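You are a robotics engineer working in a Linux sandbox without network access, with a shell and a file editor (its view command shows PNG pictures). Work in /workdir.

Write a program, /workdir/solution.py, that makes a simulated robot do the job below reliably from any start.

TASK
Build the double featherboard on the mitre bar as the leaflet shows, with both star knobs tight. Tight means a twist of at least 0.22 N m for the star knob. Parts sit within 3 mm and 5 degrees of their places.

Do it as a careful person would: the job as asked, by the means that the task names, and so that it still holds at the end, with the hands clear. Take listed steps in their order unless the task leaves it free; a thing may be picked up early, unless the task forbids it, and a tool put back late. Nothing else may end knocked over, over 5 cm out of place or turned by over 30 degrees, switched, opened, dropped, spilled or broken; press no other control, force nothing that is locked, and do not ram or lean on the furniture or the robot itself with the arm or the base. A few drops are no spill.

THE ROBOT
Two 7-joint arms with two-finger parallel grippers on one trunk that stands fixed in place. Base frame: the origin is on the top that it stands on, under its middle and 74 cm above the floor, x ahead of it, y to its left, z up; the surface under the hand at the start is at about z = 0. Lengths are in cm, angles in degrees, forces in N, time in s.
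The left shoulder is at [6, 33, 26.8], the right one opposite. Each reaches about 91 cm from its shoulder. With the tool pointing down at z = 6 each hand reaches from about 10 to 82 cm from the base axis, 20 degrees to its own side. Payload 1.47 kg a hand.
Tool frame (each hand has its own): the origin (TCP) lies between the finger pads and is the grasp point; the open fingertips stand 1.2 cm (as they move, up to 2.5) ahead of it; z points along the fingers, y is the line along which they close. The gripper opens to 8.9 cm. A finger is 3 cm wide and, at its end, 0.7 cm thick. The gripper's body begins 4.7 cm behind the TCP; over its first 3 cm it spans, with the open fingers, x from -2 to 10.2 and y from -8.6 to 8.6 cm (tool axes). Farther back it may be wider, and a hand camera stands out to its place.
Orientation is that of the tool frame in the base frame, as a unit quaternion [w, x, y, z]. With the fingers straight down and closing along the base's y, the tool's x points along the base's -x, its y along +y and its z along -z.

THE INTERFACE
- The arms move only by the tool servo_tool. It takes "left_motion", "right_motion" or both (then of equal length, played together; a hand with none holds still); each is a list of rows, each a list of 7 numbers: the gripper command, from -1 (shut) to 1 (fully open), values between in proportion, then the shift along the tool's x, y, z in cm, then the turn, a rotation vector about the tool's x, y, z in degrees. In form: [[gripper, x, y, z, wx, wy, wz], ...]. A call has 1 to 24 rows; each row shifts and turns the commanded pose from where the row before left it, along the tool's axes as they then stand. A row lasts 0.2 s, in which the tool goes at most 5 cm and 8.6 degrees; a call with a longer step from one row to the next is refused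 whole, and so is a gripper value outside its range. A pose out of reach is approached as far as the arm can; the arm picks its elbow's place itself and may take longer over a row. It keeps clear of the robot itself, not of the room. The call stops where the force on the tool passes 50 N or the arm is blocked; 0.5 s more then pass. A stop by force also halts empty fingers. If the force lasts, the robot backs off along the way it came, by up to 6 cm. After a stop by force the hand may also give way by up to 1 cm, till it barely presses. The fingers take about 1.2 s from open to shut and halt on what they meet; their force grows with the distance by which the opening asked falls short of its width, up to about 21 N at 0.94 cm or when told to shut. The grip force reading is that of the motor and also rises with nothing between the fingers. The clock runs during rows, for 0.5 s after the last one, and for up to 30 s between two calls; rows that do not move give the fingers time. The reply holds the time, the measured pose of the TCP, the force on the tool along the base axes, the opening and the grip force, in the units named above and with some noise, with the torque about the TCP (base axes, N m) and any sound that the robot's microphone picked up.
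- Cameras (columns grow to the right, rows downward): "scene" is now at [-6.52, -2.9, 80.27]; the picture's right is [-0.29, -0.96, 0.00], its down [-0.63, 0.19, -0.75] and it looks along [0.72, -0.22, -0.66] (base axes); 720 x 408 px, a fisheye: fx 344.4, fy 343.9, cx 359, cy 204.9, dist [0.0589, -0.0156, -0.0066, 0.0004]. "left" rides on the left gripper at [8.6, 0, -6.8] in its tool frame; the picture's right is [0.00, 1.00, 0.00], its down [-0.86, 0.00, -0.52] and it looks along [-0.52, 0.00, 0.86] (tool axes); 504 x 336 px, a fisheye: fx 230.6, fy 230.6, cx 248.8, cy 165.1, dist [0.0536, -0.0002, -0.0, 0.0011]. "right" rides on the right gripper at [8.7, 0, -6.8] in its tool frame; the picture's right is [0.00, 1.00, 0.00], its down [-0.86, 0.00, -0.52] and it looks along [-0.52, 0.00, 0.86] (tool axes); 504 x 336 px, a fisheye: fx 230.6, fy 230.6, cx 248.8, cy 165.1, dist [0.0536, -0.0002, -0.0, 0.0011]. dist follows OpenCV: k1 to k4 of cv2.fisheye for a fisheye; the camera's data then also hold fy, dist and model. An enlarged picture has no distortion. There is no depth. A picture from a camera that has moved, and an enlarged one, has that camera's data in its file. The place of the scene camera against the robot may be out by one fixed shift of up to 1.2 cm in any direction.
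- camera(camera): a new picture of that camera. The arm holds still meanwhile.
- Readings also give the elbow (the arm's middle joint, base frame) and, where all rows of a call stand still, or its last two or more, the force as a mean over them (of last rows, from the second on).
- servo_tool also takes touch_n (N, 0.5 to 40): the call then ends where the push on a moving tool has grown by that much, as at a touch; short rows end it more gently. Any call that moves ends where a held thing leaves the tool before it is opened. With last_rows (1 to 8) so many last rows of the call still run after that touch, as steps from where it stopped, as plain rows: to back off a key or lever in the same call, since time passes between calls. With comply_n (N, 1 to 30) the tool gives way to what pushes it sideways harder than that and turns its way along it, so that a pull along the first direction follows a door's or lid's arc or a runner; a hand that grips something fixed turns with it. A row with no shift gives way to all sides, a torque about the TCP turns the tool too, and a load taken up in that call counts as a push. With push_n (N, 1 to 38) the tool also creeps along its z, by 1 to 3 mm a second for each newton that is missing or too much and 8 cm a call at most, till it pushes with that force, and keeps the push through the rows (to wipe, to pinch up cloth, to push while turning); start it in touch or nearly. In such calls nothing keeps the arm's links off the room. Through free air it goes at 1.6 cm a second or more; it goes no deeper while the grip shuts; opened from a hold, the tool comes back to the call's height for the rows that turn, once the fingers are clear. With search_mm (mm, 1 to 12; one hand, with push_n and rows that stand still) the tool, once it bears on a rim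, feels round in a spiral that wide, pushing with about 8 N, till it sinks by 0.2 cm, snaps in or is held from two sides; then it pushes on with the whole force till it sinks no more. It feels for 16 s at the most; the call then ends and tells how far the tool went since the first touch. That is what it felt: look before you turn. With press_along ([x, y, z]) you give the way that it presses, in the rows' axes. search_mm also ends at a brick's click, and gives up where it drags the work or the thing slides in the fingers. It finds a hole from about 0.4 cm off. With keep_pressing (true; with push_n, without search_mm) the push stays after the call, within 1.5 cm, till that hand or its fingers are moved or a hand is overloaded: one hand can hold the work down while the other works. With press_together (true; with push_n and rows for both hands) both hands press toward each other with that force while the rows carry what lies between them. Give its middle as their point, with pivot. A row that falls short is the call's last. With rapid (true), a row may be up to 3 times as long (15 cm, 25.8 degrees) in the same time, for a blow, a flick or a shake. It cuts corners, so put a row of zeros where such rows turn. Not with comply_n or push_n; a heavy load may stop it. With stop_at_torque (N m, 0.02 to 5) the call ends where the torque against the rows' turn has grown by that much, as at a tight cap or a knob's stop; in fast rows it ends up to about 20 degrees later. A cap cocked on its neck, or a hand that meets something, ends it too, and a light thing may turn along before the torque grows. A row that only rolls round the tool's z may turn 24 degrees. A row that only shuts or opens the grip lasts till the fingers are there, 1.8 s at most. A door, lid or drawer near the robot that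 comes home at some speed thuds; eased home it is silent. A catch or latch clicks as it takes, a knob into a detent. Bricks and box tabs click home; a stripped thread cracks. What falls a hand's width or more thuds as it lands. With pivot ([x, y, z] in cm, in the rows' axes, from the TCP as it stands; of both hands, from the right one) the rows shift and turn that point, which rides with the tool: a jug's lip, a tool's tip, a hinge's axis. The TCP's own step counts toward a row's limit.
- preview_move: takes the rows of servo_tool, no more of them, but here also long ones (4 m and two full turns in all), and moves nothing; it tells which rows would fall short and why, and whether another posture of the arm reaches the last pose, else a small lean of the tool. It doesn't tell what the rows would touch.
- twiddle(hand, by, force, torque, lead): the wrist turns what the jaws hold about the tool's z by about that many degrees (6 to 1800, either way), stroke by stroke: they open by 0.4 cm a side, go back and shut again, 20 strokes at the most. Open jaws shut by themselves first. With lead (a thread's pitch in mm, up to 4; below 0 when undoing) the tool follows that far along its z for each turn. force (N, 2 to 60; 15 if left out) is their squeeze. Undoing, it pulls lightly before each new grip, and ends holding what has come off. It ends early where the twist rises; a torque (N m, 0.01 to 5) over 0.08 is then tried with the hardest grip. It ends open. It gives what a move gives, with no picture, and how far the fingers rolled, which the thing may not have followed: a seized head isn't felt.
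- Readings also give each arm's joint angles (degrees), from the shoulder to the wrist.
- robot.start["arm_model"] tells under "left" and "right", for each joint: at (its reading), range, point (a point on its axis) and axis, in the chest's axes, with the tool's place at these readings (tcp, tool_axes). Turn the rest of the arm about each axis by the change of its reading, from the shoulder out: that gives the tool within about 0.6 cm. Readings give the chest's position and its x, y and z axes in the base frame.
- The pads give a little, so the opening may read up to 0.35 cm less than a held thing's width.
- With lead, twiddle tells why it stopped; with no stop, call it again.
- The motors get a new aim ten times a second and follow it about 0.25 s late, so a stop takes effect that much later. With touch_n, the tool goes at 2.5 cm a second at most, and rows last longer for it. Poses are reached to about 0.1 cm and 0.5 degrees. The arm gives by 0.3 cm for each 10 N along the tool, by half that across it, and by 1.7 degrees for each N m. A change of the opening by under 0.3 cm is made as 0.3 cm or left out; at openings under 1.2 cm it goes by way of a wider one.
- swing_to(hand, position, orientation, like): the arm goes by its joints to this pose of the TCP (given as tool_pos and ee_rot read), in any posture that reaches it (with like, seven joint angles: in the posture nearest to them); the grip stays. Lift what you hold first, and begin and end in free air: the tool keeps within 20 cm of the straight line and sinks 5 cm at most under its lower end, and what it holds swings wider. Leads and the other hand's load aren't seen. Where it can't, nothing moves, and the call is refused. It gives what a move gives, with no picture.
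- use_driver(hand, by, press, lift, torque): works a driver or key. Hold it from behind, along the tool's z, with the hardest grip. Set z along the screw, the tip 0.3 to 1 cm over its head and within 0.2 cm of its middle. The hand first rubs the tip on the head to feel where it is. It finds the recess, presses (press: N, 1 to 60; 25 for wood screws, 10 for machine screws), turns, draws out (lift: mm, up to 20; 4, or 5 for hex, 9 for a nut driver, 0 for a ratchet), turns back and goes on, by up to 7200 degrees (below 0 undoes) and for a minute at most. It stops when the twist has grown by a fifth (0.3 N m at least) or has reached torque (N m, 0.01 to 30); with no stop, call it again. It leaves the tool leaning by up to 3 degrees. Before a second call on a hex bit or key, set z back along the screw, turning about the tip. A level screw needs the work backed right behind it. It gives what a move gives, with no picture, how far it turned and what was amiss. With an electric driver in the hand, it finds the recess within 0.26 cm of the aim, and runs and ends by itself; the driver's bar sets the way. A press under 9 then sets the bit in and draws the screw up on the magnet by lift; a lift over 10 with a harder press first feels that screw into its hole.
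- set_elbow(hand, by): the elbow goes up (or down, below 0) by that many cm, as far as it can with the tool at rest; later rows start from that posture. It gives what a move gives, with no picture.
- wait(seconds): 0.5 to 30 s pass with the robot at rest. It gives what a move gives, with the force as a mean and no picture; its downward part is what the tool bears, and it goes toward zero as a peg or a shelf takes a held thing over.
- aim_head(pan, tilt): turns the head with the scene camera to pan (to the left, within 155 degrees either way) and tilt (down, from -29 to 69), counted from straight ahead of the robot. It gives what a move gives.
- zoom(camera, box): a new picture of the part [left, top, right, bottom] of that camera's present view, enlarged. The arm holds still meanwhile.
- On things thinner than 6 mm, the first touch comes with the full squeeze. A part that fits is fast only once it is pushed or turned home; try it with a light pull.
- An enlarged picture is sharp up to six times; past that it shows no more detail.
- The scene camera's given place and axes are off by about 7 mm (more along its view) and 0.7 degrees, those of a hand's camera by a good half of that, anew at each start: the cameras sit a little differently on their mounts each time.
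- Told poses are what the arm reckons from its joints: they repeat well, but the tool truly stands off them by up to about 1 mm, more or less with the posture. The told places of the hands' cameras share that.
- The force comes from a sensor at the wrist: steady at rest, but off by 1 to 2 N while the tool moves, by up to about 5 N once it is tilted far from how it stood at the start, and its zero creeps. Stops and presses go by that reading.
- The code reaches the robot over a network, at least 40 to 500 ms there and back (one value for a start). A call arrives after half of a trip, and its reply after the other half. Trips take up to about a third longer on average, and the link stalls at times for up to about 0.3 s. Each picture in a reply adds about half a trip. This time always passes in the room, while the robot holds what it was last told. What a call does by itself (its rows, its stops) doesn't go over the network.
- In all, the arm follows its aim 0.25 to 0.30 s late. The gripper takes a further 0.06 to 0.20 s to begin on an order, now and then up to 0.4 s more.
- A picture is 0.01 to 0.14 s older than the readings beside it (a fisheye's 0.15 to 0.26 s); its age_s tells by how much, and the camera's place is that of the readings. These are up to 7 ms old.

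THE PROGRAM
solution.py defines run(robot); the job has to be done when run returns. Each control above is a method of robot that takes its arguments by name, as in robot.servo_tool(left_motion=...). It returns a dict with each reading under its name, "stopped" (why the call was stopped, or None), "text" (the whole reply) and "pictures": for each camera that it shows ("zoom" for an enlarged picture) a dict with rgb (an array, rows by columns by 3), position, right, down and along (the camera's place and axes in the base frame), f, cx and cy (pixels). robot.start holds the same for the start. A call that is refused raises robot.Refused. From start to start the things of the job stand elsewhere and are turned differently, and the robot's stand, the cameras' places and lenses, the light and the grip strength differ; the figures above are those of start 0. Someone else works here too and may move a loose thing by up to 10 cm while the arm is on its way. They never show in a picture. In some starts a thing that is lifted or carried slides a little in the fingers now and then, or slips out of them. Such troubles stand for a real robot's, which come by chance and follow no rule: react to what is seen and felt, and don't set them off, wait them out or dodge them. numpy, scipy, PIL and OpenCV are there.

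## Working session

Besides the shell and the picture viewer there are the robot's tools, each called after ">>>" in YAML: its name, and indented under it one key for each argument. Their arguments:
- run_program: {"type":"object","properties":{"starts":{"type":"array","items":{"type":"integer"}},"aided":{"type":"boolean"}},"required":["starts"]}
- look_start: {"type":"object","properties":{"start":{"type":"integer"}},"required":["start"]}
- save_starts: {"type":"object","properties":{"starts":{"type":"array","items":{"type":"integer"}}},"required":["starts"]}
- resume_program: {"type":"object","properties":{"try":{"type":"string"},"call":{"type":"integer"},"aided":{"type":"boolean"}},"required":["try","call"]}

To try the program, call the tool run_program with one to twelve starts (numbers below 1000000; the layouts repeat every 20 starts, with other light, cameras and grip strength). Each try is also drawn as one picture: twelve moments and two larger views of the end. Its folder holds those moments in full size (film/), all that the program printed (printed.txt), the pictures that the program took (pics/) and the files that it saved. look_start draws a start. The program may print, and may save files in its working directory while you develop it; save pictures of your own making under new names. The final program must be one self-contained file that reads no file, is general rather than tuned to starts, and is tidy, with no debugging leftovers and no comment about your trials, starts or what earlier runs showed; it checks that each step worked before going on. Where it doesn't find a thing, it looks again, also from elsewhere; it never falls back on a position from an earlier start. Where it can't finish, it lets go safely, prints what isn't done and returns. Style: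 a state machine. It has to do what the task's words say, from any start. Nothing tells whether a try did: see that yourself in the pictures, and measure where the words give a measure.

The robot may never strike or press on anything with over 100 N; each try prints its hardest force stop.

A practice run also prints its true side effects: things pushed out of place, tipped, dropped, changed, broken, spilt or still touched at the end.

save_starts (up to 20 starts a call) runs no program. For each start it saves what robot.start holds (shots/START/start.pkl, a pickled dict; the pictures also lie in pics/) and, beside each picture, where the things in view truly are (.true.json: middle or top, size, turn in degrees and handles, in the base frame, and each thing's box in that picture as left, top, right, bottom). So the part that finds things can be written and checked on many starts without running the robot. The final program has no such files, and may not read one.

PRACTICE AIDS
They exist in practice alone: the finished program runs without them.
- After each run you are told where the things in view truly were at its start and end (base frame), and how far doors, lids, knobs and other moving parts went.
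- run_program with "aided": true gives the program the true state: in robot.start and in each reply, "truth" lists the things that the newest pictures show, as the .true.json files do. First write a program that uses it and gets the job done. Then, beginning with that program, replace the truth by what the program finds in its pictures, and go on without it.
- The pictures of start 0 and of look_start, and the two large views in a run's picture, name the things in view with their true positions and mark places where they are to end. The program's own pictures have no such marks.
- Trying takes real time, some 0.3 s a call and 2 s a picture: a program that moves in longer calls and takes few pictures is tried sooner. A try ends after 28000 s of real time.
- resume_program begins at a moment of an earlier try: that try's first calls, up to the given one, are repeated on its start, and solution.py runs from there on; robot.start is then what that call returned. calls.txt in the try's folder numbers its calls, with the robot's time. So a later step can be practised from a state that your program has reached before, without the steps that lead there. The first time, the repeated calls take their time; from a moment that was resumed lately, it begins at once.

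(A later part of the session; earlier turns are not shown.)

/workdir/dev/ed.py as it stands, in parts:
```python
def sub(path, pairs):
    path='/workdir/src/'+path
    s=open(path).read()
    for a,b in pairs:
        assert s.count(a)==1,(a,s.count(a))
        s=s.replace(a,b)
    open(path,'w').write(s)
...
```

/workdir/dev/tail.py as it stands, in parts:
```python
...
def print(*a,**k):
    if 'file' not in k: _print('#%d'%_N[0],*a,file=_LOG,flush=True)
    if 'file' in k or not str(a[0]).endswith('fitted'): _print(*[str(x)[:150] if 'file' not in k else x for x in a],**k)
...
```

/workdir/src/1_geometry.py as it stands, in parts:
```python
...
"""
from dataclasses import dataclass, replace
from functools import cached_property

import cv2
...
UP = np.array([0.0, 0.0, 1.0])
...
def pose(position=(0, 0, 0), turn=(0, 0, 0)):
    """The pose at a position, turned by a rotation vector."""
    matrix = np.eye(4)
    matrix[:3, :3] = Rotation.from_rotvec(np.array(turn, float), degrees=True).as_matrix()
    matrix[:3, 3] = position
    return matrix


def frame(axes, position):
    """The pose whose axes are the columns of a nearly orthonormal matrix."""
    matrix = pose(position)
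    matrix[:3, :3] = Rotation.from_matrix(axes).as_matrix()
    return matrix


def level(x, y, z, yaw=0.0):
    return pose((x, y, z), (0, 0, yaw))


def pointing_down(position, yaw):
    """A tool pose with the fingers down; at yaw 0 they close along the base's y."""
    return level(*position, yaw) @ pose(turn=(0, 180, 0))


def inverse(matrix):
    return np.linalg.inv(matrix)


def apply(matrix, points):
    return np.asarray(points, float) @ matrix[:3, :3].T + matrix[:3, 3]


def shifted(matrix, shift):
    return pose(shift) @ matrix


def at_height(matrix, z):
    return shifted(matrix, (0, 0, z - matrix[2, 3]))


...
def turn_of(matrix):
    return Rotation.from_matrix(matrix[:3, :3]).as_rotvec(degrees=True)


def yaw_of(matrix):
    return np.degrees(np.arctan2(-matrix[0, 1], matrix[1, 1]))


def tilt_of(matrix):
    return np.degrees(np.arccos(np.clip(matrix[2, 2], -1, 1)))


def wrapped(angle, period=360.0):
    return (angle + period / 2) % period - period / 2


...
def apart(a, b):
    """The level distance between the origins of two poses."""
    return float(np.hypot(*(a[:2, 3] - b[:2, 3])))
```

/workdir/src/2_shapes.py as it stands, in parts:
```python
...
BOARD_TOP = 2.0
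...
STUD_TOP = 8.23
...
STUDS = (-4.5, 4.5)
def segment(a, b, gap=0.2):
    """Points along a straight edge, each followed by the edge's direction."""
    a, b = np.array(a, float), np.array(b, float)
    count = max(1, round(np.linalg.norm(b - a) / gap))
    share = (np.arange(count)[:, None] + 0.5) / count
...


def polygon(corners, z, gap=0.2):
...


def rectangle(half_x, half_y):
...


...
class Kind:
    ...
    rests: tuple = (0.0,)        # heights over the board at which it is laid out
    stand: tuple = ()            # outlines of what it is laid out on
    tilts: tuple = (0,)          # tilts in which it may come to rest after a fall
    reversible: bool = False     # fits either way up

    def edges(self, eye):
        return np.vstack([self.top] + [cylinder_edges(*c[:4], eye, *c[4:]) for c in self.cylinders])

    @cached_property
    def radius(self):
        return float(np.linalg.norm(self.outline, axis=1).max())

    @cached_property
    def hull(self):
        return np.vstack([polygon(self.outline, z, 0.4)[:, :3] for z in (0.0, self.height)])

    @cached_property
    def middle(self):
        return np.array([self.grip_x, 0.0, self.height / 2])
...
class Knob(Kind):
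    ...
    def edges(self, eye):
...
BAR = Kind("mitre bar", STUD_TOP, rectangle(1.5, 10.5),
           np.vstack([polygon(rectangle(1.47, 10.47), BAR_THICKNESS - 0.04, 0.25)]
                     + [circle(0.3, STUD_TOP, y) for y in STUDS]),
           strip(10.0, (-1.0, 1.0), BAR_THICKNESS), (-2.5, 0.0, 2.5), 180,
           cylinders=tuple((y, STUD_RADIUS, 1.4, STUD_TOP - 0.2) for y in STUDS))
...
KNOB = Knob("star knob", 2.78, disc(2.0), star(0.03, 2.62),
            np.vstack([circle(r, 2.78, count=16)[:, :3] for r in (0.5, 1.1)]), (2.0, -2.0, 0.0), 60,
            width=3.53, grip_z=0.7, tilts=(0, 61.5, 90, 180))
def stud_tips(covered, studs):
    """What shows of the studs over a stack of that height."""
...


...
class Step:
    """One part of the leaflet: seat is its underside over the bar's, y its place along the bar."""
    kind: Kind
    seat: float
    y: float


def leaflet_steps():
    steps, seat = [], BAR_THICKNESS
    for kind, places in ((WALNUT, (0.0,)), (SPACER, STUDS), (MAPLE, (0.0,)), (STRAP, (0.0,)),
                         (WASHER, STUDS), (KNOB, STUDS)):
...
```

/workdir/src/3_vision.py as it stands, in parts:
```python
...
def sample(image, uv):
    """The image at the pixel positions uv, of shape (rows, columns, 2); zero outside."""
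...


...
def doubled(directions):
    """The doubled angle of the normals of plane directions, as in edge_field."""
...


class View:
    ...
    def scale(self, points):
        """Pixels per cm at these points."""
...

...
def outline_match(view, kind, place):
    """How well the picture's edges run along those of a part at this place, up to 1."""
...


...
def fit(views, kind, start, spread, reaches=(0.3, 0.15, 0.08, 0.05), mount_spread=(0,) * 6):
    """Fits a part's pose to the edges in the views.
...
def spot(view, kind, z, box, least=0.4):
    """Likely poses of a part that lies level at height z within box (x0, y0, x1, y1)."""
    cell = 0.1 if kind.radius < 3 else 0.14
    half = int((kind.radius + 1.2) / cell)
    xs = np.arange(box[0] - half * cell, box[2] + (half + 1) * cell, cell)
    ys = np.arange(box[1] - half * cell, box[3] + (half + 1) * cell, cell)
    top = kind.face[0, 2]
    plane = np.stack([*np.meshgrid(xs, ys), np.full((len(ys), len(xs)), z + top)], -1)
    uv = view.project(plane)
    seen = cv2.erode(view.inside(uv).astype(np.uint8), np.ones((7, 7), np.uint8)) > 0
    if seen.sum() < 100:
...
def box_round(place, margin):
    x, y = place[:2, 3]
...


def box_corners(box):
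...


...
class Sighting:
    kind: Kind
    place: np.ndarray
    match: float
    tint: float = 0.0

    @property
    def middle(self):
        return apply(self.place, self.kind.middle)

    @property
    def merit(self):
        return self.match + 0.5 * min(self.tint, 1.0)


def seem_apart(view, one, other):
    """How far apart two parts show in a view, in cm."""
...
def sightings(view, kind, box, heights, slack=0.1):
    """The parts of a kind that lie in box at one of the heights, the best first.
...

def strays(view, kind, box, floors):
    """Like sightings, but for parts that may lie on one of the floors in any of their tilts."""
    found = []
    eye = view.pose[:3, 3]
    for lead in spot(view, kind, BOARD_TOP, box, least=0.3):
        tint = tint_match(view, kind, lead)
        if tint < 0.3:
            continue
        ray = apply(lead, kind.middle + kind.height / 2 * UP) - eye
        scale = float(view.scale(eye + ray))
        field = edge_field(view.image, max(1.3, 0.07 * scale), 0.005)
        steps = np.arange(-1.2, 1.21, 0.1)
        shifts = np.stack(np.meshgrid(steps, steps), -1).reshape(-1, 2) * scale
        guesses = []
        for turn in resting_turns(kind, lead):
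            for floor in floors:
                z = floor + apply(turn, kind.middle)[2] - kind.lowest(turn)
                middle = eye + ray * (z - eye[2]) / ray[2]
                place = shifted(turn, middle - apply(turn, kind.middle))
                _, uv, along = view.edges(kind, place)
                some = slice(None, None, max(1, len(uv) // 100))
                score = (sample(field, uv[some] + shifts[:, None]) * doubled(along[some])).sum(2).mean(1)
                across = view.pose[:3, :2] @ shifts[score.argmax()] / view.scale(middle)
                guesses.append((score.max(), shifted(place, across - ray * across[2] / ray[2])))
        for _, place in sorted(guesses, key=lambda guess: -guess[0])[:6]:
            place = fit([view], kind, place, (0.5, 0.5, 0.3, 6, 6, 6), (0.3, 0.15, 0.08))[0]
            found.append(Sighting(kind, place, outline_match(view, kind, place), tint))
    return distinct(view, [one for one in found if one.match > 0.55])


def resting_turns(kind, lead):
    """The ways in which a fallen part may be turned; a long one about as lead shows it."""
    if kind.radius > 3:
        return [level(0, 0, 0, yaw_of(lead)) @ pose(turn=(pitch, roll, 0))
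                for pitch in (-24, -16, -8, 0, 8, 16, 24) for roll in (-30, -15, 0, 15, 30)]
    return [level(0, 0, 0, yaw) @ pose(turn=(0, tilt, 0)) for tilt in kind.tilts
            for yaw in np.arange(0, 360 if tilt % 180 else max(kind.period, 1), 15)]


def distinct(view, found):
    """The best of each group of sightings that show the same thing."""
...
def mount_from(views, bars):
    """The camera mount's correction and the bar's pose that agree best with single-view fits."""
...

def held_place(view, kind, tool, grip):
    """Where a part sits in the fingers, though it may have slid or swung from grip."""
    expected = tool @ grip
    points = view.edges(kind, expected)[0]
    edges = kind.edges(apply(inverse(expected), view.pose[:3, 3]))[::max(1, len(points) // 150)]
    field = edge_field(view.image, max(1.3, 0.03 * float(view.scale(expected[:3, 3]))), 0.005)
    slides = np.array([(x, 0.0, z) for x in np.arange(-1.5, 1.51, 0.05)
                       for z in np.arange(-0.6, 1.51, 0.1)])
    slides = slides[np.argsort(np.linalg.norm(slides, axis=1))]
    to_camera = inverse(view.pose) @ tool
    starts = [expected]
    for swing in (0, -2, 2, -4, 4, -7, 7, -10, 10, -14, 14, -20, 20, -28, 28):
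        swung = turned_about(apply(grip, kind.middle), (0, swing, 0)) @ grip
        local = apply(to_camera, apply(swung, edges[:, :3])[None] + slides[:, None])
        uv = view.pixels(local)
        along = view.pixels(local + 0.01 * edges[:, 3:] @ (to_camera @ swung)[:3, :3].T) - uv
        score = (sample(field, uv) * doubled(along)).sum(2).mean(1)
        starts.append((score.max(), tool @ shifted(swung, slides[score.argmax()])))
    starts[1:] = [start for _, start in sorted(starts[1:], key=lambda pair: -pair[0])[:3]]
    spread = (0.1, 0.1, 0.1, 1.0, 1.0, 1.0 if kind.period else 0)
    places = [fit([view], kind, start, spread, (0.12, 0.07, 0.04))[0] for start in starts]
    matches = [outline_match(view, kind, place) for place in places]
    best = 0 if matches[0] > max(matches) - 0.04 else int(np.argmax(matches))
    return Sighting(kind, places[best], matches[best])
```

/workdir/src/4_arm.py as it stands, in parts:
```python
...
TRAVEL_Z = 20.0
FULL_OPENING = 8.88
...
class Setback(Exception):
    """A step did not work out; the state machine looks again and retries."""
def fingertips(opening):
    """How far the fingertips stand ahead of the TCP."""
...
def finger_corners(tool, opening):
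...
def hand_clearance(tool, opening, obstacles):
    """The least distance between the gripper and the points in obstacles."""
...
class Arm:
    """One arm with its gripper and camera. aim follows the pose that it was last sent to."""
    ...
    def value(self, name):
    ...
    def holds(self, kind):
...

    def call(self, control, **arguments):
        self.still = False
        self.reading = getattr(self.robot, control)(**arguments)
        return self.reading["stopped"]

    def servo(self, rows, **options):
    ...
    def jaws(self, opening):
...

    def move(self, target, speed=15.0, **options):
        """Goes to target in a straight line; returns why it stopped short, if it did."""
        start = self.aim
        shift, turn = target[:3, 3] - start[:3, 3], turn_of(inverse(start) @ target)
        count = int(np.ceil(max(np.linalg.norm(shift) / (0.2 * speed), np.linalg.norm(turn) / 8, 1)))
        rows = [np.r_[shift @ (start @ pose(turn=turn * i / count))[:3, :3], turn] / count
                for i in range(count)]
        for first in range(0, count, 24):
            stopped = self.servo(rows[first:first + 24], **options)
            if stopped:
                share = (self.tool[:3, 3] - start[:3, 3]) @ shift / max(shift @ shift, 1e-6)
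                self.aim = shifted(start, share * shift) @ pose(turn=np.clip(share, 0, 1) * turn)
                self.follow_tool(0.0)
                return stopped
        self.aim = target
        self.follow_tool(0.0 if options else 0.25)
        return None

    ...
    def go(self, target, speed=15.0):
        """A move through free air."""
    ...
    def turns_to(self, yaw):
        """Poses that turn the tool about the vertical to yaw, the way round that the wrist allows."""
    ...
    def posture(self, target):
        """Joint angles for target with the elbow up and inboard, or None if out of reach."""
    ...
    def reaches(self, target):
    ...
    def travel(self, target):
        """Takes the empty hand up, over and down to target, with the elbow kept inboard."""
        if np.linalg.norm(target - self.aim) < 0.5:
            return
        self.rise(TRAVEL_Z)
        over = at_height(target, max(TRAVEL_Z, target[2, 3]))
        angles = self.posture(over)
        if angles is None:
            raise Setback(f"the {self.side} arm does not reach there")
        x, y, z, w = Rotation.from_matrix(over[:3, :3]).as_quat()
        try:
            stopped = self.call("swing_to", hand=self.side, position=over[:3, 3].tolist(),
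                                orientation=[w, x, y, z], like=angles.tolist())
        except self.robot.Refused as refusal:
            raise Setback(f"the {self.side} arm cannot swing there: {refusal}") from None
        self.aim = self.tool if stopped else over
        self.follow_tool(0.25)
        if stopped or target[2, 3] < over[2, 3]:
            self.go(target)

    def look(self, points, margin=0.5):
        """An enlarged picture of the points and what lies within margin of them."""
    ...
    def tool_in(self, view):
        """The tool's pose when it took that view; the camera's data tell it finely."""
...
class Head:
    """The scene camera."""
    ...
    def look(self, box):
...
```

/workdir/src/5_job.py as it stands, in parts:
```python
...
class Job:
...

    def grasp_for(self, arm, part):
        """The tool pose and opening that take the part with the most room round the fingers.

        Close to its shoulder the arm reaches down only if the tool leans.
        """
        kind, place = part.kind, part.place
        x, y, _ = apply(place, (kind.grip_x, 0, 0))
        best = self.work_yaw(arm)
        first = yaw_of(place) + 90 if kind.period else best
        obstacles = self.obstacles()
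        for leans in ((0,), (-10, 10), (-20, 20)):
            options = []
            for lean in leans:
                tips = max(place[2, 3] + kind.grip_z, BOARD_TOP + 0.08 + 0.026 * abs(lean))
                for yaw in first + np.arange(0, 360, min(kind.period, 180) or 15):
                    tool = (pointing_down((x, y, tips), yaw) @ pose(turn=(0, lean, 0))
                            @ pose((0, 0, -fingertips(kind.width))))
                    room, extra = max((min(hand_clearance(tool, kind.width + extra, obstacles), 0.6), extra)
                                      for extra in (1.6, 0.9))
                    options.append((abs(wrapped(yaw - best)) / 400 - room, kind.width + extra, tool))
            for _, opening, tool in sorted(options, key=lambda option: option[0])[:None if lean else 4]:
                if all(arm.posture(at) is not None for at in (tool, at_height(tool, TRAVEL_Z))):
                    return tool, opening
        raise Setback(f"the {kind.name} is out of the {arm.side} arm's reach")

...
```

```bash
cd /workdir && mkdir -p old && mv src/5_job.py old/5_job_old.py && cat > src/5_bench.py <<'EOF'
# ---------------------------------------------------------------- the bench

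BOARD = (-10.0, -39.0, 22.0, 39.0)      # the kit board, from the bar in its cradle
LOW_CARRY = BOARD_TOP + 4.3
STUD_TIP = BOARD_TOP + STUD_TOP
MAX_TILT = 35.0                         # a part that leans more has to be stood up first
MAX_LEAN = 62.0                         # leaning more, the wrist would meet the board


@dataclass
class Grasp:
    tool: np.ndarray
    opening: float

    @property
    def near(self):
        return self.tool @ pose((0, 0, -3.5))

    @property
    def over(self):
        return at_height(self.near, TRAVEL_Z)


def holds_on(part, best_yaw):
    """Ways to take a part: the fingertips' pose, a point that they must pass, and a cost."""
    kind, place = part.kind, part.place
    tilt = tilt_of(place)
    if tilt <= MAX_TILT:
        first = 90 if kind.period else best_yaw - yaw_of(place)
        for yaw, lean, offset in product(first + np.arange(0, 360, min(kind.period, 180) or 15),
                                         (0, 10, -10, 20, -20), (0, 0.9, -0.9)):
            tips = pointing_down((kind.grip_x, 0, kind.grip_z), yaw) @ leaning(lean) @ pose((offset, 0, 0))
            yield place @ tips, apply(place, (kind.grip_x, 0, kind.height)), abs(lean) / 60 + abs(offset) / 6
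        return
    if tilt > 180 - MAX_TILT:
        yaws = yaw_of(place) + 90 + np.arange(0, 360, kind.period or 30)
    else:
        heading = np.degrees(np.arctan2(-place[1, 2], -place[0, 2]))
        yaws = (heading, heading + 180) if kind.reversible else (heading,)
    for yaw, ease in product(yaws, (0, 10, 20, 30)):
        lean = ease - np.clip(tilt - MAX_LEAN, 0, 20)
        yield pointing_down(part.middle, yaw) @ leaning(lean) @ pose((0.6, 0, 0.7)), part.middle, ease / 30


class Bench:
    """What is known to lie where, and where that leaves room for a hand."""

    def __init__(self):
        self.bar = None
        self.todo = leaflet_steps()
        self.fitted = []
        self.loose = []
        self.stands = []

    def work_yaw(self, arm):
        """The fingers close across the bar, with the camera on the inner side."""
        return yaw_of(self.bar) + 90 * arm.outward

    def halves(self):
        x, y = self.bar[:2, 3]
        return [(x + BOARD[0] - 5, y + low, x + BOARD[2] + 2, y + low + 48) for low in (-45, -3)]

    def stack(self):
        return [Sighting(step.kind, self.bar @ step.place, 1.0) for step in self.fitted]

    def loose_in(self, view, kinds, box, fallen=False):
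        """The parts of these kinds that show in box and are neither look-alikes nor on the stack."""
        alike = {step.kind for step in self.todo
                 if any(abs(step.kind.radius - kind.radius) < 0.3 for kind in kinds)}
        found = [one for kind in alike
                 for one in sightings(view, kind, box, BOARD_TOP + np.array(kind.rests))]
        if fallen:
            found += [one for kind in kinds for one in strays(view, kind, box, self.floor_under)]
        return [one for one in distinct(view, found) if one.kind in kinds
                and all(seem_apart(view, one, other) > 1.0 for other in self.stack())]

    def add(self, found):
        self.loose += [one for one in found if not any(
            other.kind is one.kind and apart(one.place, other.place) < 2 for other in self.loose)]

    def add_stand(self, part):
        if tilt_of(part.place) < 1 and abs(part.place[2, 3] - BOARD_TOP - part.kind.rests[0]) < 0.1:
            self.stands += [apply(part.place, outline[:, :3]) for outline in part.kind.stand]

    def floor_under(self, point):
        x, y, _ = apply(inverse(self.bar), point)
        return BOARD_TOP if BOARD[0] < x < BOARD[2] and BOARD[1] < y < BOARD[3] else 0.0

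    def obstacles(self, part):
        """Points on the cradle, the studs, the stands and all parts but this one."""
        points = [polygon(rectangle(2.9, 12.0), 0.8, 0.4)]
        points += [segment((0, y, 0), (0, y, STUD_TOP), 0.4) for y in STUDS]
        if part.kind.lowest(part.place) < BOARD_TOP - 0.8:
            points.append(polygon([BOARD[:2], BOARD[2:0:-1], BOARD[2:], BOARD[::3]], 0.0, 0.5))
        return np.vstack([apply(self.bar, np.vstack(points)[:, :3]), *self.stands] + [
            apply(one.place, one.kind.hull) for one in self.stack() + self.loose if one is not part])

    def grasp_for(self, arm, part):
        """The grasp within reach that has a good hold and leaves the most room round the hand."""
        kind, best_yaw = part.kind, self.work_yaw(arm)
        obstacles = self.obstacles(part)
        obstacles = obstacles[np.argsort(np.linalg.norm(obstacles - part.middle, axis=1))[:900]]
        floor = self.floor_under(part.middle) + 0.05
        options = []
        for (tips, point, cost), extra in product(holds_on(part, best_yaw), (1.6, 0.9)):
            tool, opening = tips @ pose((0, 0, -fingertips(kind.width))), kind.width + extra
            lowest = min(finger_corners(tool, gap)[:, 2].min() for gap in (kind.width, opening))
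            tool = shifted(tool, max(floor - lowest, 0) * UP)
            overlap = fingertips(kind.width) - apply(inverse(tool), point)[2]
            room = hand_clearance(tool, opening, obstacles)
            if overlap > 0.12 and room > -0.2:
                cost += abs(wrapped(yaw_of(tool) - best_yaw)) / 400 - min(room, 0.6)
                options.append((cost - min(overlap, 0.5) - extra / 7, Grasp(tool, opening)))
        for _, grasp in sorted(options, key=lambda option: option[0]):
            if arm.reaches(grasp.tool):
                return grasp
        raise Setback(f"the {arm.side} hand cannot get at the {kind.name}")

    def route(self, part, goal):
        """How far a part can be carried low on its way to goal, and the height that clears the rest."""
        obstacles = self.obstacles(part)
        way = np.linspace((0, 0), goal[:2, 3] - part.place[:2, 3], 20)
        gaps = np.linalg.norm(part.place[:2, 3] + way[:, None] - obstacles[:, :2], axis=2)
        heights = ((gaps < part.kind.radius + 5) * obstacles[:, 2]).max(1) + 1.4
        low = max(np.argmax(heights > LOW_CARRY) - 1, 0)
        return np.r_[way[low], 0], max(heights.max(), STUD_TIP + 1.5)

    def rest_for(self, arm, part, grip):
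        """The tool pose that puts a held part on a free spot, as upright as the hand can lean."""
        kind, obstacles = part.kind, self.obstacles(part)
        upright = inverse(grip)
        lean = wrapped(np.degrees(np.arctan2(upright[2, 0], -upright[2, 2])) - 70) + 70
        spots = apply(self.bar, [(x, y, 0) for x in np.arange(BOARD[0] + 4, BOARD[2] - 3, 2.0)
                                 for y in np.arange(BOARD[1] + 4, BOARD[3] - 3, 2.0)])
        for point in sorted(spots, key=lambda point: np.linalg.norm(point - part.middle)):
            for turn in (0,) if kind.long else (0, 45, -45):
                tool = pointing_down((0, 0, 0), self.work_yaw(arm) + turn) @ leaning(min(lean, MAX_LEAN))
                anchor = np.r_[apply(tool @ grip, kind.middle)[:2], kind.lowest(tool @ grip)]
                tool = shifted(tool, point - anchor)
                hull = apply(tool @ grip, kind.hull[::3])
                if (all(self.floor_under(corner) for corner in hull)
                        and np.linalg.norm(hull[:, None, :2] - obstacles[:, :2], axis=2).min() > 2.0
                        and hand_clearance(tool, kind.width + 1.6, obstacles) > 1.0 and arm.reaches(tool)):
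                    return tool
        raise Setback(f"there is no free spot for the {kind.name}")


EOF
cat > src/6_job.py <<'EOF'
# ---------------------------------------------------------------- the job

THREAD_PITCH_MM = 1.25
KNOB_TORQUE = 0.35
LEAST_KNOB_TURN = 1400
MAX_RETRIES = 14
CALIBRATION_VIEWS = ((-55, 3, 5), (40, -4, -5), (100, 4, -4), (155, -3, 5), (0, 4, 5), (0, -3, -6))
SEARCH_VIEWS = ((7, 26), (12, 9), (-6, 9), (-6, -9), (12, -9), (7, -26))
FEELING_OFFSETS = [(0, 0, 0)] * 2 + [0.22 * level(0, 0, 0, yaw)[:3, 0] for yaw in range(0, 360, 60)]


class Job:
    """The state machine: each state is a method that returns the next one."""

    def __init__(self, robot):
        self.robot = robot
        self.arms = [Arm(robot, "left"), Arm(robot, "right")]
        self.head = Head(robot)
        self.bench = Bench()
        self.retries = 0                # since the last part was fitted
        self.arm = None                 # the arm at work
        self.studs_seen_by = None
        self.part = None                # the part being fetched or held
        self.grip = None                # its pose in the tool's frame
        self.sight_error = np.zeros(3)  # what the hand's camera adds to that pose
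        self.misses = 0                 # times it came down on the studs' tips
        self.lifted = False
        self.home = False               # it was felt to be seated, or tight
        self.turned = 0.0

    def run(self):
        state = self.find_bar
        while state:
            try:
                state = state()
            except (Setback, self.robot.Refused) as setback:
                state = self.retry(self.recover, setback)

    def retry(self, state, reason):
        print(reason)
        self.retries += 1
        return state if self.retries <= MAX_RETRIES else self.give_up

    @property
    def step(self):
        return self.bench.todo[0]

    @property
    def kind(self):
        return self.step.kind

    # ---- helpers

    def park(self, arm):
        x, y = self.bench.bar[:2, 3]
        arm.travel(pointing_down((max(x + 7, 35), y + 27 * arm.outward, 24), 90 * arm.outward))

    def use(self, arm):
        self.park(next(other for other in self.arms if other is not arm))
        self.arm = arm

    def use_arm_near(self, place):
        side = place[1, 3] - self.bench.bar[1, 3]
        self.use(self.arms[0 if side > 8 or (side > -8 and place[1, 3] > 6) else 1])

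    def stand_over_bar(self, turn=0):
        arm = self.arm
        arm.jaws(FULL_OPENING)
        arm.travel(pointing_down((*arm.bar[:2, 3], 16.0), self.bench.work_yaw(arm) + turn * arm.outward))

    def measure_studs(self):
        """Renews this arm's idea of the bar's pose from the studs' tips."""
        arm = self.arm
        capped = [step.y for step in self.bench.fitted if step.kind is KNOB]
        tips = stud_tips(self.step.seat + 1.0, [y for y in STUDS if y not in capped])
        for turn, slack in ((0, 0.1), (50, 0.4), (100, 0.4)):
            self.stand_over_bar(turn)
            view = arm.look(apply(arm.bar, tips.top[:, :3]), 1.2)
            bar = fit([view], tips, arm.bar, (slack, slack, 0, 0, 0, 4 * slack),
                      (2 * slack, slack, 0.05, 0.04))[0]
            if outline_match(view, tips, bar) > 0.45:
                arm.bar, self.studs_seen_by = bar, arm
                return
        raise Setback("the studs are not where they were")

    def check_hold(self):
        if not self.arm.holds(self.kind):
            raise Setback(f"the {self.kind.name} slipped in the fingers or out of them")

    def held(self):
        return self.arm.tool @ self.grip

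    def look_in_hand(self):
        """The part's pose in the tool's frame as the hand's camera sees it, or None."""
        arm, kind = self.arm, self.kind
        view = arm.look(apply(self.held(), kind.hull), 0.8)
        self.check_hold()
        tool = arm.tool_in(view)
        seen = held_place(view, kind, tool, shifted(self.grip, self.sight_error))
        return shifted(inverse(tool) @ seen.place, -self.sight_error) if seen.match > 0.4 else None

    def renew_grip(self):
        seen = self.look_in_hand()
        if seen is not None:
            self.grip = seen

    def tool_over(self, height):
        """The tool pose that holds the part level over its place, its underside at that height."""
        arm, kind = self.arm, self.kind
        place = at_height(arm.bar @ self.step.place, height) @ pose(FEELING_OFFSETS[self.misses])
        yaw = self.bench.work_yaw(arm) + (120 if kind is KNOB and arm.side == "left" else 0)
        turn = wrapped(yaw - yaw_of(place @ inverse(self.grip)))
        if kind.long:
            turn = kind.period * round(turn / kind.period)
        return place @ level(0, 0, 0, turn) @ inverse(self.grip)

    def convey(self, target, speed):
        """Moves the held part through free air."""
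        stopped = self.arm.move(target, speed)
        self.part.place = self.held()
        self.check_hold()
        if stopped:
            raise Setback(f"carrying the {self.kind.name} was stopped: {stopped}")

    def lift_to(self, height, speed):
        rise = height - self.kind.lowest(self.held())
        if rise > 0.1:
            self.convey(shifted(self.arm.aim, rise * UP), speed)

    def sink_to(self, height, speed, force):
        """Lowers the held part's underside to that height; tells whether it touched on the way."""
        drop = self.held()[2, 3] - height
        touched = self.arm.move(shifted(self.arm.aim, -drop * UP), speed, touch_n=force)
        self.check_hold()
        return bool(touched)

    def on_studs(self):
        place = self.held()
        return apart(place, self.arm.bar @ self.step.place) < 0.6 and place[2, 3] < STUD_TIP - 0.45

    def let_go(self):
        """Opens the fingers a little and draws them off the part."""
        arm = self.arm
        if arm.command < -0.9:
            arm.jaws(arm.opening + 1.2)
        if arm.aim[2, 3] < 15.0:
            arm.move(arm.aim @ pose((0, 0, -2.5)) if tilt_of(arm.aim) < 150 else arm.aim, 4.0)
            arm.rise(16.0, 6.0)

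    # ---- states: getting ready

    def find_bar(self):
        """Looks for the mitre bar, with the head turned several ways if need be."""
        box = (12, -32, 52, 32)
        for pan, tilt in ((0, 62), (20, 60), (-20, 60)):
            self.head.turn(pan, tilt)
            found = sightings(self.head.look(box), BAR, box, [BOARD_TOP], slack=1.0)
            if found:
                x, y = found[0].place[:2, 3]
                self.bench.bar = level(x, y, BOARD_TOP, wrapped(yaw_of(found[0].place), 180))
                return self.calibrate
            for arm in self.arms:
                arm.travel(pointing_down((38, 36 * arm.outward, 30), 90 * arm.outward))
        raise Setback("the mitre bar is not in sight")

    def calibrate(self):
        """Learns how a hand's camera truly sits, from views of the bar from several sides."""
        bench, arm = self.bench, next((arm for arm in self.arms if arm.bar is None), None)
        if arm is None:
            return self.survey
        self.use(arm)
        arm.jaws(FULL_OPENING)
        views, bars, cameras = [], [], []
        for turn, x, y in CALIBRATION_VIEWS:
            arm.travel(pointing_down(apply(at_height(bench.bar, TRAVEL_Z), (x, y, 0)),
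                                     bench.work_yaw(arm) + (turn + 7 * self.retries) * arm.outward))
            view = arm.look(apply(bench.bar, BAR.hull), 1.5)
            found = sightings(view, BAR, box_round(bench.bar, 4), BOARD_TOP + np.array([-1, 0, 1]), 1.0)
            if found:
                place = fit([view], BAR, found[0].place, (0.3, 0.3, 0.3, 0.7, 0.7, 1), (0.2, 0.1))[0]
                views.append(view)
                bars.append(place @ level(0, 0, 0, 0 if place[:3, 1] @ bench.bar[:3, 1] > 0 else 180))
                cameras.append(inverse(arm.tool) @ view.told)
        if len(views) < 5:
            raise Setback("the hand's camera does not see the mitre bar well")
        mount, bar = mount_from(views, bars)
        for view in views:
            view.pose = view.told @ mount
        bar, change = fit(views, BAR, bar, (0.2, 0.2, 0, 0, 0, 0.3), (0.15, 0.08, 0.05), (0.2,) * 6)
        if np.median([outline_match(view, BAR, bar) for view in views]) < 0.6:
            raise Setback("the views of the mitre bar do not agree")
        arm.camera = frame(np.mean(cameras, 0)[:3, :3], np.mean(cameras, 0)[:3, 3])
        arm.mount, arm.bar, bench.bar = mount @ change, bar, bar
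        return self.calibrate

    def survey(self):
        """Notes where the loose parts lie, from the head with both arms out of the way."""
        bench = self.bench
        for arm in self.arms:
            self.park(arm)
        self.head.turn(0, 62)
        if not bench.fitted:
            view = self.head.look(box_round(bench.bar, 14))
            for found in sightings(view, BAR, box_round(bench.bar, 4), [BOARD_TOP], 0.3)[:1]:
                seen = level(*found.place[:3, 3], wrapped(yaw_of(found.place), 180))
                self.head.mount = inverse(view.told) @ bench.bar @ inverse(seen) @ view.pose
        bench.loose = []
        views = [(self.head.look(box), box) for box in bench.halves()]
        for view, box in views:
            bench.add(bench.loose_in(view, {step.kind for step in bench.todo}, box))
        if sum(one.kind is self.kind for one in bench.loose) < sum(s.kind is self.kind for s in bench.todo):
            for view, box in views:
                bench.add(bench.loose_in(view, [self.kind], box, fallen=True))
        return self.choose

    # ---- states: fetching a part

    def choose(self):
        """Picks the leaflet's next part, the arm on its side and, of two studs, the farther."""
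        bench = self.bench
        known = [one for one in bench.loose if one.kind is self.kind]
        if not known:
            return self.search
        best = max(one.match for one in known)
        self.part = min((one for one in known if one.match > best - 0.2),
                        key=lambda one: apart(one.place, bench.bar))
        pair = [step for step in bench.todo if step.kind is self.kind]
        pair.sort(key=lambda step: -apart(bench.bar @ step.place, self.part.place))
        bench.todo[:len(pair)] = pair
        self.use_arm_near(self.part.place)
        if self.studs_seen_by is not self.arm:
            self.measure_studs()
        return self.approach

    def search(self):
        """Looks with the hands' cameras where the part was last known to be, then all over the board."""
        bench = self.bench
        spots = [bench.last_seen[self.kind]] if self.kind in bench.last_seen else []
        for place in spots + [bench.bar @ pose((x, y, 0)) for x, y in SEARCH_VIEWS]:
            self.use_arm_near(place)
            over = pointing_down((*place[:2, 3], TRAVEL_Z + 3), bench.work_yaw(self.arm) + 20 * self.retries)
            if self.arm.posture(over) is not None:
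                self.arm.jaws(FULL_OPENING)
                self.arm.travel(over)
                box = box_round(over, 14)
                found = bench.loose_in(self.arm.look(box_corners(box)), [self.kind], box, fallen=True)
                if found:
                    bench.add(found)
                    return self.choose
        raise Setback(f"no loose {self.kind.name} is in sight")

    def approach(self):
        """Goes over the part and measures it from high up and from close by."""
        arm, kind, part, bench = self.arm, self.kind, self.part, self.bench
        arm.travel(bench.view_of(arm, part))
        arm.jaws(FULL_OPENING)
        for margin in (1.5, 12.0):
            box = box_round(part.place, margin)
            far = arm.look(apply(part.place, kind.hull), margin + 1)
            found = bench.loose_in(far, [kind], box)
            if not found or found[0].match < 0.8 or tilt_of(part.place) > 1:
                found = bench.loose_in(far, [kind], box, fallen=True)
            if found:
                break
        else:
            bench.loose.remove(part)
            return self.retry(self.survey, f"the {kind.name} is no longer where it was")
        expected = part.place
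        part.place = min(found, key=lambda one: apart(one.place, expected)).place
        if apart(part.place, expected) > 2.5:
            return self.retry(self.choose, f"the {kind.name} has moved")
        grasp = bench.grasp_for(arm, part)
        arm.travel(grasp.over)
        arm.jaws(grasp.opening)
        arm.go(grasp.near, 12.0)
        near = arm.look(apply(part.place, kind.hull), 0.8)
        place = resting_place([far, near], kind, part.place)
        if outline_match(near, kind, place) < 0.4:
            return self.retry(self.approach, f"the {kind.name} does not lie as it seemed")
        part.place = place
        return self.grasp

    def grasp(self):
        """Closes the fingers on the part and notes how it looks in them."""
        arm, kind, part = self.arm, self.kind, self.part
        grasp = self.bench.grasp_for(arm, part)
        if np.linalg.norm(turn_of(inverse(arm.aim) @ grasp.tool)) > 8:
            arm.travel(grasp.over)
        arm.jaws(grasp.opening)
        arm.go(grasp.near, 8.0)
        touched = arm.move(grasp.tool, 2.0, touch_n=4.0)
        if not touched or arm.aim[2, 3] < grasp.tool[2, 3] + 0.15:
            arm.jaws(0.0)
        if not arm.holds(kind):
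            self.let_go()
            return self.retry(self.approach, f"the fingers did not get hold of the {kind.name}")
        self.bench.add_stand(part)
        self.grip, self.sight_error = inverse(arm.tool) @ part.place, np.zeros(3)
        self.lifted, self.home, self.misses = True, False, 0
        if tilt_of(part.place) > MAX_TILT:
            return self.retry(self.set_down, f"the {kind.name} has to be stood up")
        seen = self.look_in_hand()
        if seen is not None:
            error = (seen[:3, 3] - self.grip[:3, 3]) * (1, 0, 1)
            if np.linalg.norm(error) < 0.35 and tilt_of(part.place) < 1:
                self.sight_error = error
            self.grip = shifted(seen, -self.sight_error)
        return self.carry

    def carry(self):
        """Brings the part over the studs; where there is room it stays low, in case it should fall."""
        arm = self.arm
        low_way, height = self.bench.route(self.part, arm.bar @ self.step.place)
        self.convey(shifted(arm.aim, 1.5 * UP), 3.0)
        if np.linalg.norm(low_way) > 3:
            self.lift_to(LOW_CARRY, 6.0)
            self.convey(shifted(arm.aim, low_way), 8.0)
        self.lift_to(height, 8.0)
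        over = self.tool_over(height)
        for target in arm.turns_to(yaw_of(over))[:-1] + [over]:
            self.convey(target, 10.0)
        return self.enter

    # ---- states: fitting a part

    def enter(self):
        """Lines the part up as it now sits in the fingers and feels it onto the studs' tips."""
        self.renew_grip()
        self.convey(self.tool_over(STUD_TIP + 1.0), 3.0)
        touched = self.sink_to(STUD_TIP - 0.8, 0.7, 5.0)
        if self.kind is KNOB:
            return self.start_thread if touched else self.miss
        return self.lower if self.on_studs() else self.miss

    def miss(self):
        """Lifts the part off the tips for another try, a little to one side."""
        self.lift_to(STUD_TIP + 1.5, 3.0)
        if self.misses + 1 == len(FEELING_OFFSETS):
            raise Setback(f"the {self.kind.name} does not go onto the studs")
        self.misses += 1
        return self.enter

    def lower(self):
        """Slides the part down the studs until it or the fingertips meet the stack."""
        seat = BOARD_TOP + self.step.seat
        for _ in range(3):
            tips = finger_corners(self.arm.tool, self.kind.width)[:, 2].min()
            stop = seat + max(self.held()[2, 3] - tips, 0)
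            if self.held()[2, 3] < stop + 0.6 or not self.sink_to(stop + 0.4, 2.5, 8.0):
                self.sink_to(seat - 0.3, 0.4, 3.0)
            if self.held()[2, 3] < stop + 0.3:
                self.home = True
                return self.verify
            self.renew_grip()
        raise Setback(f"the {self.kind.name} sticks on the studs")

    def start_thread(self):
        """Turns the knob into its first thread and tries it with a light pull before letting go."""
        arm = self.arm
        rows = [np.r_[0, 0, 0, -8.0 * self.grip[:3, 2]]] * 24
        arm.servo(rows, push_n=4.0, pivot=self.grip[:3, 3].tolist(), stop_at_torque=0.15)
        arm.aim = arm.tool
        self.check_hold()
        pulled = []
        for rise in (0.1, 0.1, 0.1):
            arm.move(shifted(arm.aim, rise * UP), 0.5)
            arm.rest(3)
            pulled.append(arm.value("ft_force")[2])
        self.note("pull", pulled)
        arm.move(shifted(arm.aim, -0.3 * UP), 0.5)
        self.part.place, self.turned = self.held(), 0.0
        return self.tighten

    def tighten(self):
        """Takes the knob squarely on the stud's axis and screws it down until the twist rises."""
        arm, knob = self.arm, self.part.place
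        arm.jaws(KNOB.width + 1.2)
        yaw = yaw_of(arm.aim) + wrapped(yaw_of(knob) + 90 - yaw_of(arm.aim), KNOB.period)
        tool = pointing_down((*(arm.bar @ self.step.place)[:2, 3],
                              knob[2, 3] + KNOB.grip_z + fingertips(KNOB.width)), yaw)
        arm.go(at_height(tool, max(tool[2, 3], arm.aim[2, 3])), 4.0)
        arm.move(tool, 2.0, touch_n=4.0)
        stopped = None
        while not stopped and self.turned < 3 * LEAST_KNOB_TURN:
            stopped = arm.twiddle(by=1080, lead=THREAD_PITCH_MM, torque=KNOB_TORQUE)
            self.turned += max(abs(arm.reading.get("fingers rolled", 0.0)), 0 if stopped else 360)
        if "torque" not in (stopped or ""):
            raise Setback(f"the star knob does not get tight: {stopped or 'it keeps turning'}")
        if self.turned < LEAST_KNOB_TURN:
            arm.twiddle(by=-self.turned - 360, lead=-THREAD_PITCH_MM)
            self.turned = 0.0
            raise Setback("the star knob binds before it is down")
        self.home = True
        return self.verify

    def verify(self):
        """Lets go and looks from over the bar whether the part lies in its place."""
        arm, kind, bench = self.arm, self.kind, self.bench
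        self.let_go()
        self.studs_seen_by = None
        place = arm.bar @ self.step.place
        for turn in (0, 70) if self.home else (0,):
            self.stand_over_bar(turn)
            seen = fitted_place(arm.look(apply(place, kind.hull), 0.8), kind, place)
            if seen.match > (0.4 if self.home else 0.5):
                break
        else:
            self.lifted = False
            bench.last_seen[kind] = self.part.place
            return self.survey
        if kind is KNOB and not self.home:
            self.part.place = seen.place
            return self.tighten
        print(f"{kind.name} fitted")
        bench.fitted.append(bench.todo.pop(0))
        bench.loose.remove(self.part)
        self.lifted, self.retries = False, 0
        if not bench.todo:
            return self.finish
        self.measure_studs()
        return self.choose

    # ---- states: trouble and the end

    def set_down(self):
        """Puts the held part on a free spot of the board, to take it afresh."""
        arm = self.arm
        tool = self.bench.rest_for(arm, self.part, self.grip)
        arm.rise(arm.aim[2, 3] + 2.0, 3.0)
        arm.travel(shifted(tool, 2.5 * UP))
        arm.move(shifted(tool, -0.8 * UP), 1.0, touch_n=3.0)
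        self.part.place, self.lifted = self.held(), False
        self.let_go()
        return self.choose

    def recover(self):
        """After a setback: finds out what the hand holds and carries on from there."""
        if self.arm and self.arm.loaded():
            return self.verify if self.on_studs() else self.set_down
        if self.lifted:
            return self.verify
        if self.arm:
            self.let_go()
        return self.survey if all(arm.bar is not None for arm in self.arms) else self.find_bar

    def finish(self):
        self.clear_hands()
        print("the featherboard is built")

    def give_up(self):
        with suppress(Setback, self.robot.Refused):
            if self.arm and self.arm.loaded() and not self.on_studs():
                self.set_down()
        self.clear_hands()
        print("not done:", ", ".join(step.kind.name for step in self.bench.todo))

    def clear_hands(self):
        with suppress(Setback, self.robot.Refused):
            if self.arm:
                if self.arm.loaded():
                    self.arm.move(at_height(self.arm.aim, 3.0), 2.0, touch_n=3.0)
                self.let_go()
                for arm in self.arms:
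                    self.park(arm)

    def note(self, *things):
        pass


def run(robot):
    Job(robot).run()
EOF
cd dev && python3 - <<'EOF'
from ed import *
sub('1_geometry.py',[("from dataclasses import dataclass, replace\nfrom functools import cached_property\n","from contextlib import suppress\nfrom dataclasses import dataclass, replace\nfrom functools import cached_property\nfrom itertools import product\n"),
("def inverse(matrix):",'''def leaning(angle):
    """Leans a tool about the line along which it closes; above zero its camera rises."""
    return pose(turn=(0, angle, 0))


def inverse(matrix):''')])
sub('2_shapes.py',[("    @cached_property\n    def hull(self):\n        return np.vstack([polygon","    @property\n    def long(self):\n        return self.radius > 3\n\n    @cached_property\n    def hull(self):\n        return np.vstack([polygon"),
("    seat: float\n    y: float\n","    seat: float\n    y: float\n\n    @property\n    def place(self):\n        return pose((0, self.y, self.seat))\n")])
sub('3_vision.py',[("cell = 0.1 if kind.radius < 3 else 0.14","cell = 0.14 if kind.long else 0.1"),("    if kind.radius > 3:\n","    if kind.long:\n"),
('''def strays(view, kind, box, floors):
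    """Like sightings, but for parts that may lie on one of the floors in any of their tilts."""''','''def strays(view, kind, box, floor_under):
    """Like sightings, but for parts that have fallen and may lie in any of their tilts."""'''),
('''        guesses = []
        for turn in resting_turns(kind, lead):
            for floor in floors:
                z = floor + apply(turn, kind.middle)[2] - kind.lowest(turn)
                middle = eye + ray * (z - eye[2]) / ray[2]
                place = shifted(turn, middle - apply(turn, kind.middle))
                _, uv, along = view.edges(kind, place)
                some = slice(None, None, max(1, len(uv) // 100))
                score = (sample(field, uv[some] + shifts[:, None]) * doubled(along[some])).sum(2).mean(1)
                across = view.pose[:3, :2] @ shifts[score.argmax()] / view.scale(middle)
                guesses.append((score.max(), shifted(place, across - ray * across[2] / ray[2])))
''','''        guesses = []
        for turn in resting_turns(kind, lead):
            z = floor_under(eye + ray) + apply(turn, kind.middle)[2] - kind.lowest(turn)
            middle = eye + ray * (z - eye[2]) / ray[2]
            place = shifted(turn, middle - apply(turn, kind.middle))
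            _, uv, along = view.edges(kind, place)
            some = slice(None, None, max(1, len(uv) // 100))
            score = (sample(field, uv[some] + shifts[:, None]) * doubled(along[some])).sum(2).mean(1)
            across = view.pose[:3, :2] @ shifts[score.argmax()] / view.scale(middle)
            guesses.append((score.max(), shifted(place, across - ray * across[2] / ray[2])))
'''),
("def held_place(view, kind, tool, grip):",'''def resting_place(views, kind, guess):
    """A loose part's pose from two views; level and at its usual height if it is nearly so."""
    spin = 2.0 if kind.period else 0
    sway = 1.0 if tilt_of(guess) < 1 else 4.0
    free = fit(views, kind, guess, (0.3, 0.3, 0.3, sway, sway, max(spin, sway - 1)))[0]
    rest = min((*(BOARD_TOP + np.array(kind.rests)), 0.0), key=lambda z: abs(z - free[2, 3]))
    if tilt_of(free) > (3 if kind.long else 10) or abs(free[2, 3] - rest) > 0.35:
        return free
    return fit(views, kind, level(*free[:2, 3], rest, yaw_of(free)), (0.2, 0.2, 0, 0, 0, spin), (0.1, 0.05))[0]


def fitted_place(view, kind, place):
    """How a part shows that should be at this place on the stack; a knob may be turned and higher."""
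    if kind is KNOB:
        place = max((place @ level(0, 0, z, yaw) for z in (0, 0.25, 0.5, 0.75) for yaw in range(0, 60, 6)),
                    key=lambda guess: outline_match(view, kind, guess))
    place = fit([view], kind, place, (0.08, 0.08, 0.05, 0, 0, 2 if kind.period else 0), (0.15, 0.08, 0.05))[0]
    return Sighting(kind, place, outline_match(view, kind, place))


def held_place(view, kind, tool, grip):''')])
sub('4_arm.py',[("    def call(self, control, **arguments):",'''    def loaded(self):
        """Whether anything at all is between the shut fingers."""
        if self.command > -0.9:
            return False
        self.rest(6)
        return self.opening > 0.2

    def call(self, control, **arguments):'''),
("    def move(self, target, speed=15.0, **options):",'''    def twiddle(self, **arguments):
        stopped = self.call("twiddle", hand=self.side, **arguments)
        self.aim = self.tool
        self.command = -1.0 if self.value("finger_force") > 5 else 2 * self.opening / FULL_OPENING - 1
        return stopped

    def move(self, target, speed=15.0, **options):'''),
('''        """Takes the empty hand up, over and down to target, with the elbow kept inboard."""
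        if np.linalg.norm(target - self.aim) < 0.5:
            return
        self.rise(TRAVEL_Z)
''','''        """Takes the hand up, over and down to target, with the elbow kept inboard."""
        way = np.linalg.norm(target[:3, 3] - self.aim[:3, 3])
        turn = np.linalg.norm(turn_of(inverse(self.aim) @ target))
        if way < 6 and turn < 20 and min(target[2, 3], self.aim[2, 3]) > 15:
            if way > 0.3 or turn > 1:
                self.go(target)
            return
        self.rise(TRAVEL_Z)
''')])
sub('5_bench.py',[("        self.stands = []\n","        self.stands = []\n        self.last_seen = {}\n"),
("    def grasp_for(self, arm, part):",'''    def view_of(self, arm, part):
        """A pose from which the hand's camera sees the part, as near as may be to that of the grasp."""
        with suppress(Setback):
            return self.grasp_for(arm, part).over
        return pointing_down((*part.middle[:2], TRAVEL_Z + 3), self.work_yaw(arm))

    def grasp_for(self, arm, part):''')])
EOF
head -5 ../runs/012_start0/calls.txt; tail -3 ../runs/012_start0/calls.txt; tail -2 ../runs/012_start0/trace.txt | cut -c1-100; grep -n "left_finger_force\|finger" ../dev/tail.py | head -2; tail -c 200 ../src/4_arm.py | cat -A | tail -4
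```

```text
1 1.4 s aim_head
2 1.6 s camera
3 1.8 s zoom
4 5.8 s swing_to
5 6.8 s servo_tool
466 840.2 s servo_tool
467 843.0 s swing_to
468 843.9 s servo_tool
467 swing_to right 843.0 [35.33, -25.13, 24.04] F [0.3, 0.7, -0.2] T [-0.09, 0.07, -0.02] w 8.87 e -
468 servo_tool right 843.9 [35.34, -25.1, 24.04] F [0.3, 0.6, -0.3] T [-0.07, 0.08, -0.02] w 8.87 e 
29:                _print(_N[0],n,h,r['t'],r[h+'_tool_pos'],'F',r[h+'_ft_force'],'T',r[h+'_wrist_torque'],'w',r[h+'_gripper_width'],'e',r[h+'_elbow'][1],'j4',r[h+'_joint angles'][3],'j7',r[h+'_joint angles'][6],'g',r[h+'_finger_force'],(r['stopped'] or '')[:60],[l[:200] for l in r['text'].split('\n') if not l.startswith(('t:','left_','right_','chest','head pan','stopped')) and 'joints allow' not in l] or '',file=s.f,flush=True)
        frame_box = zoom_box(self.lens, self.lens.told @ self.mount, box_corners(box))$
        return View(self.robot.zoom(camera="scene", box=frame_box)["pictures"]["zoom"], self.mount)$
$
$
```

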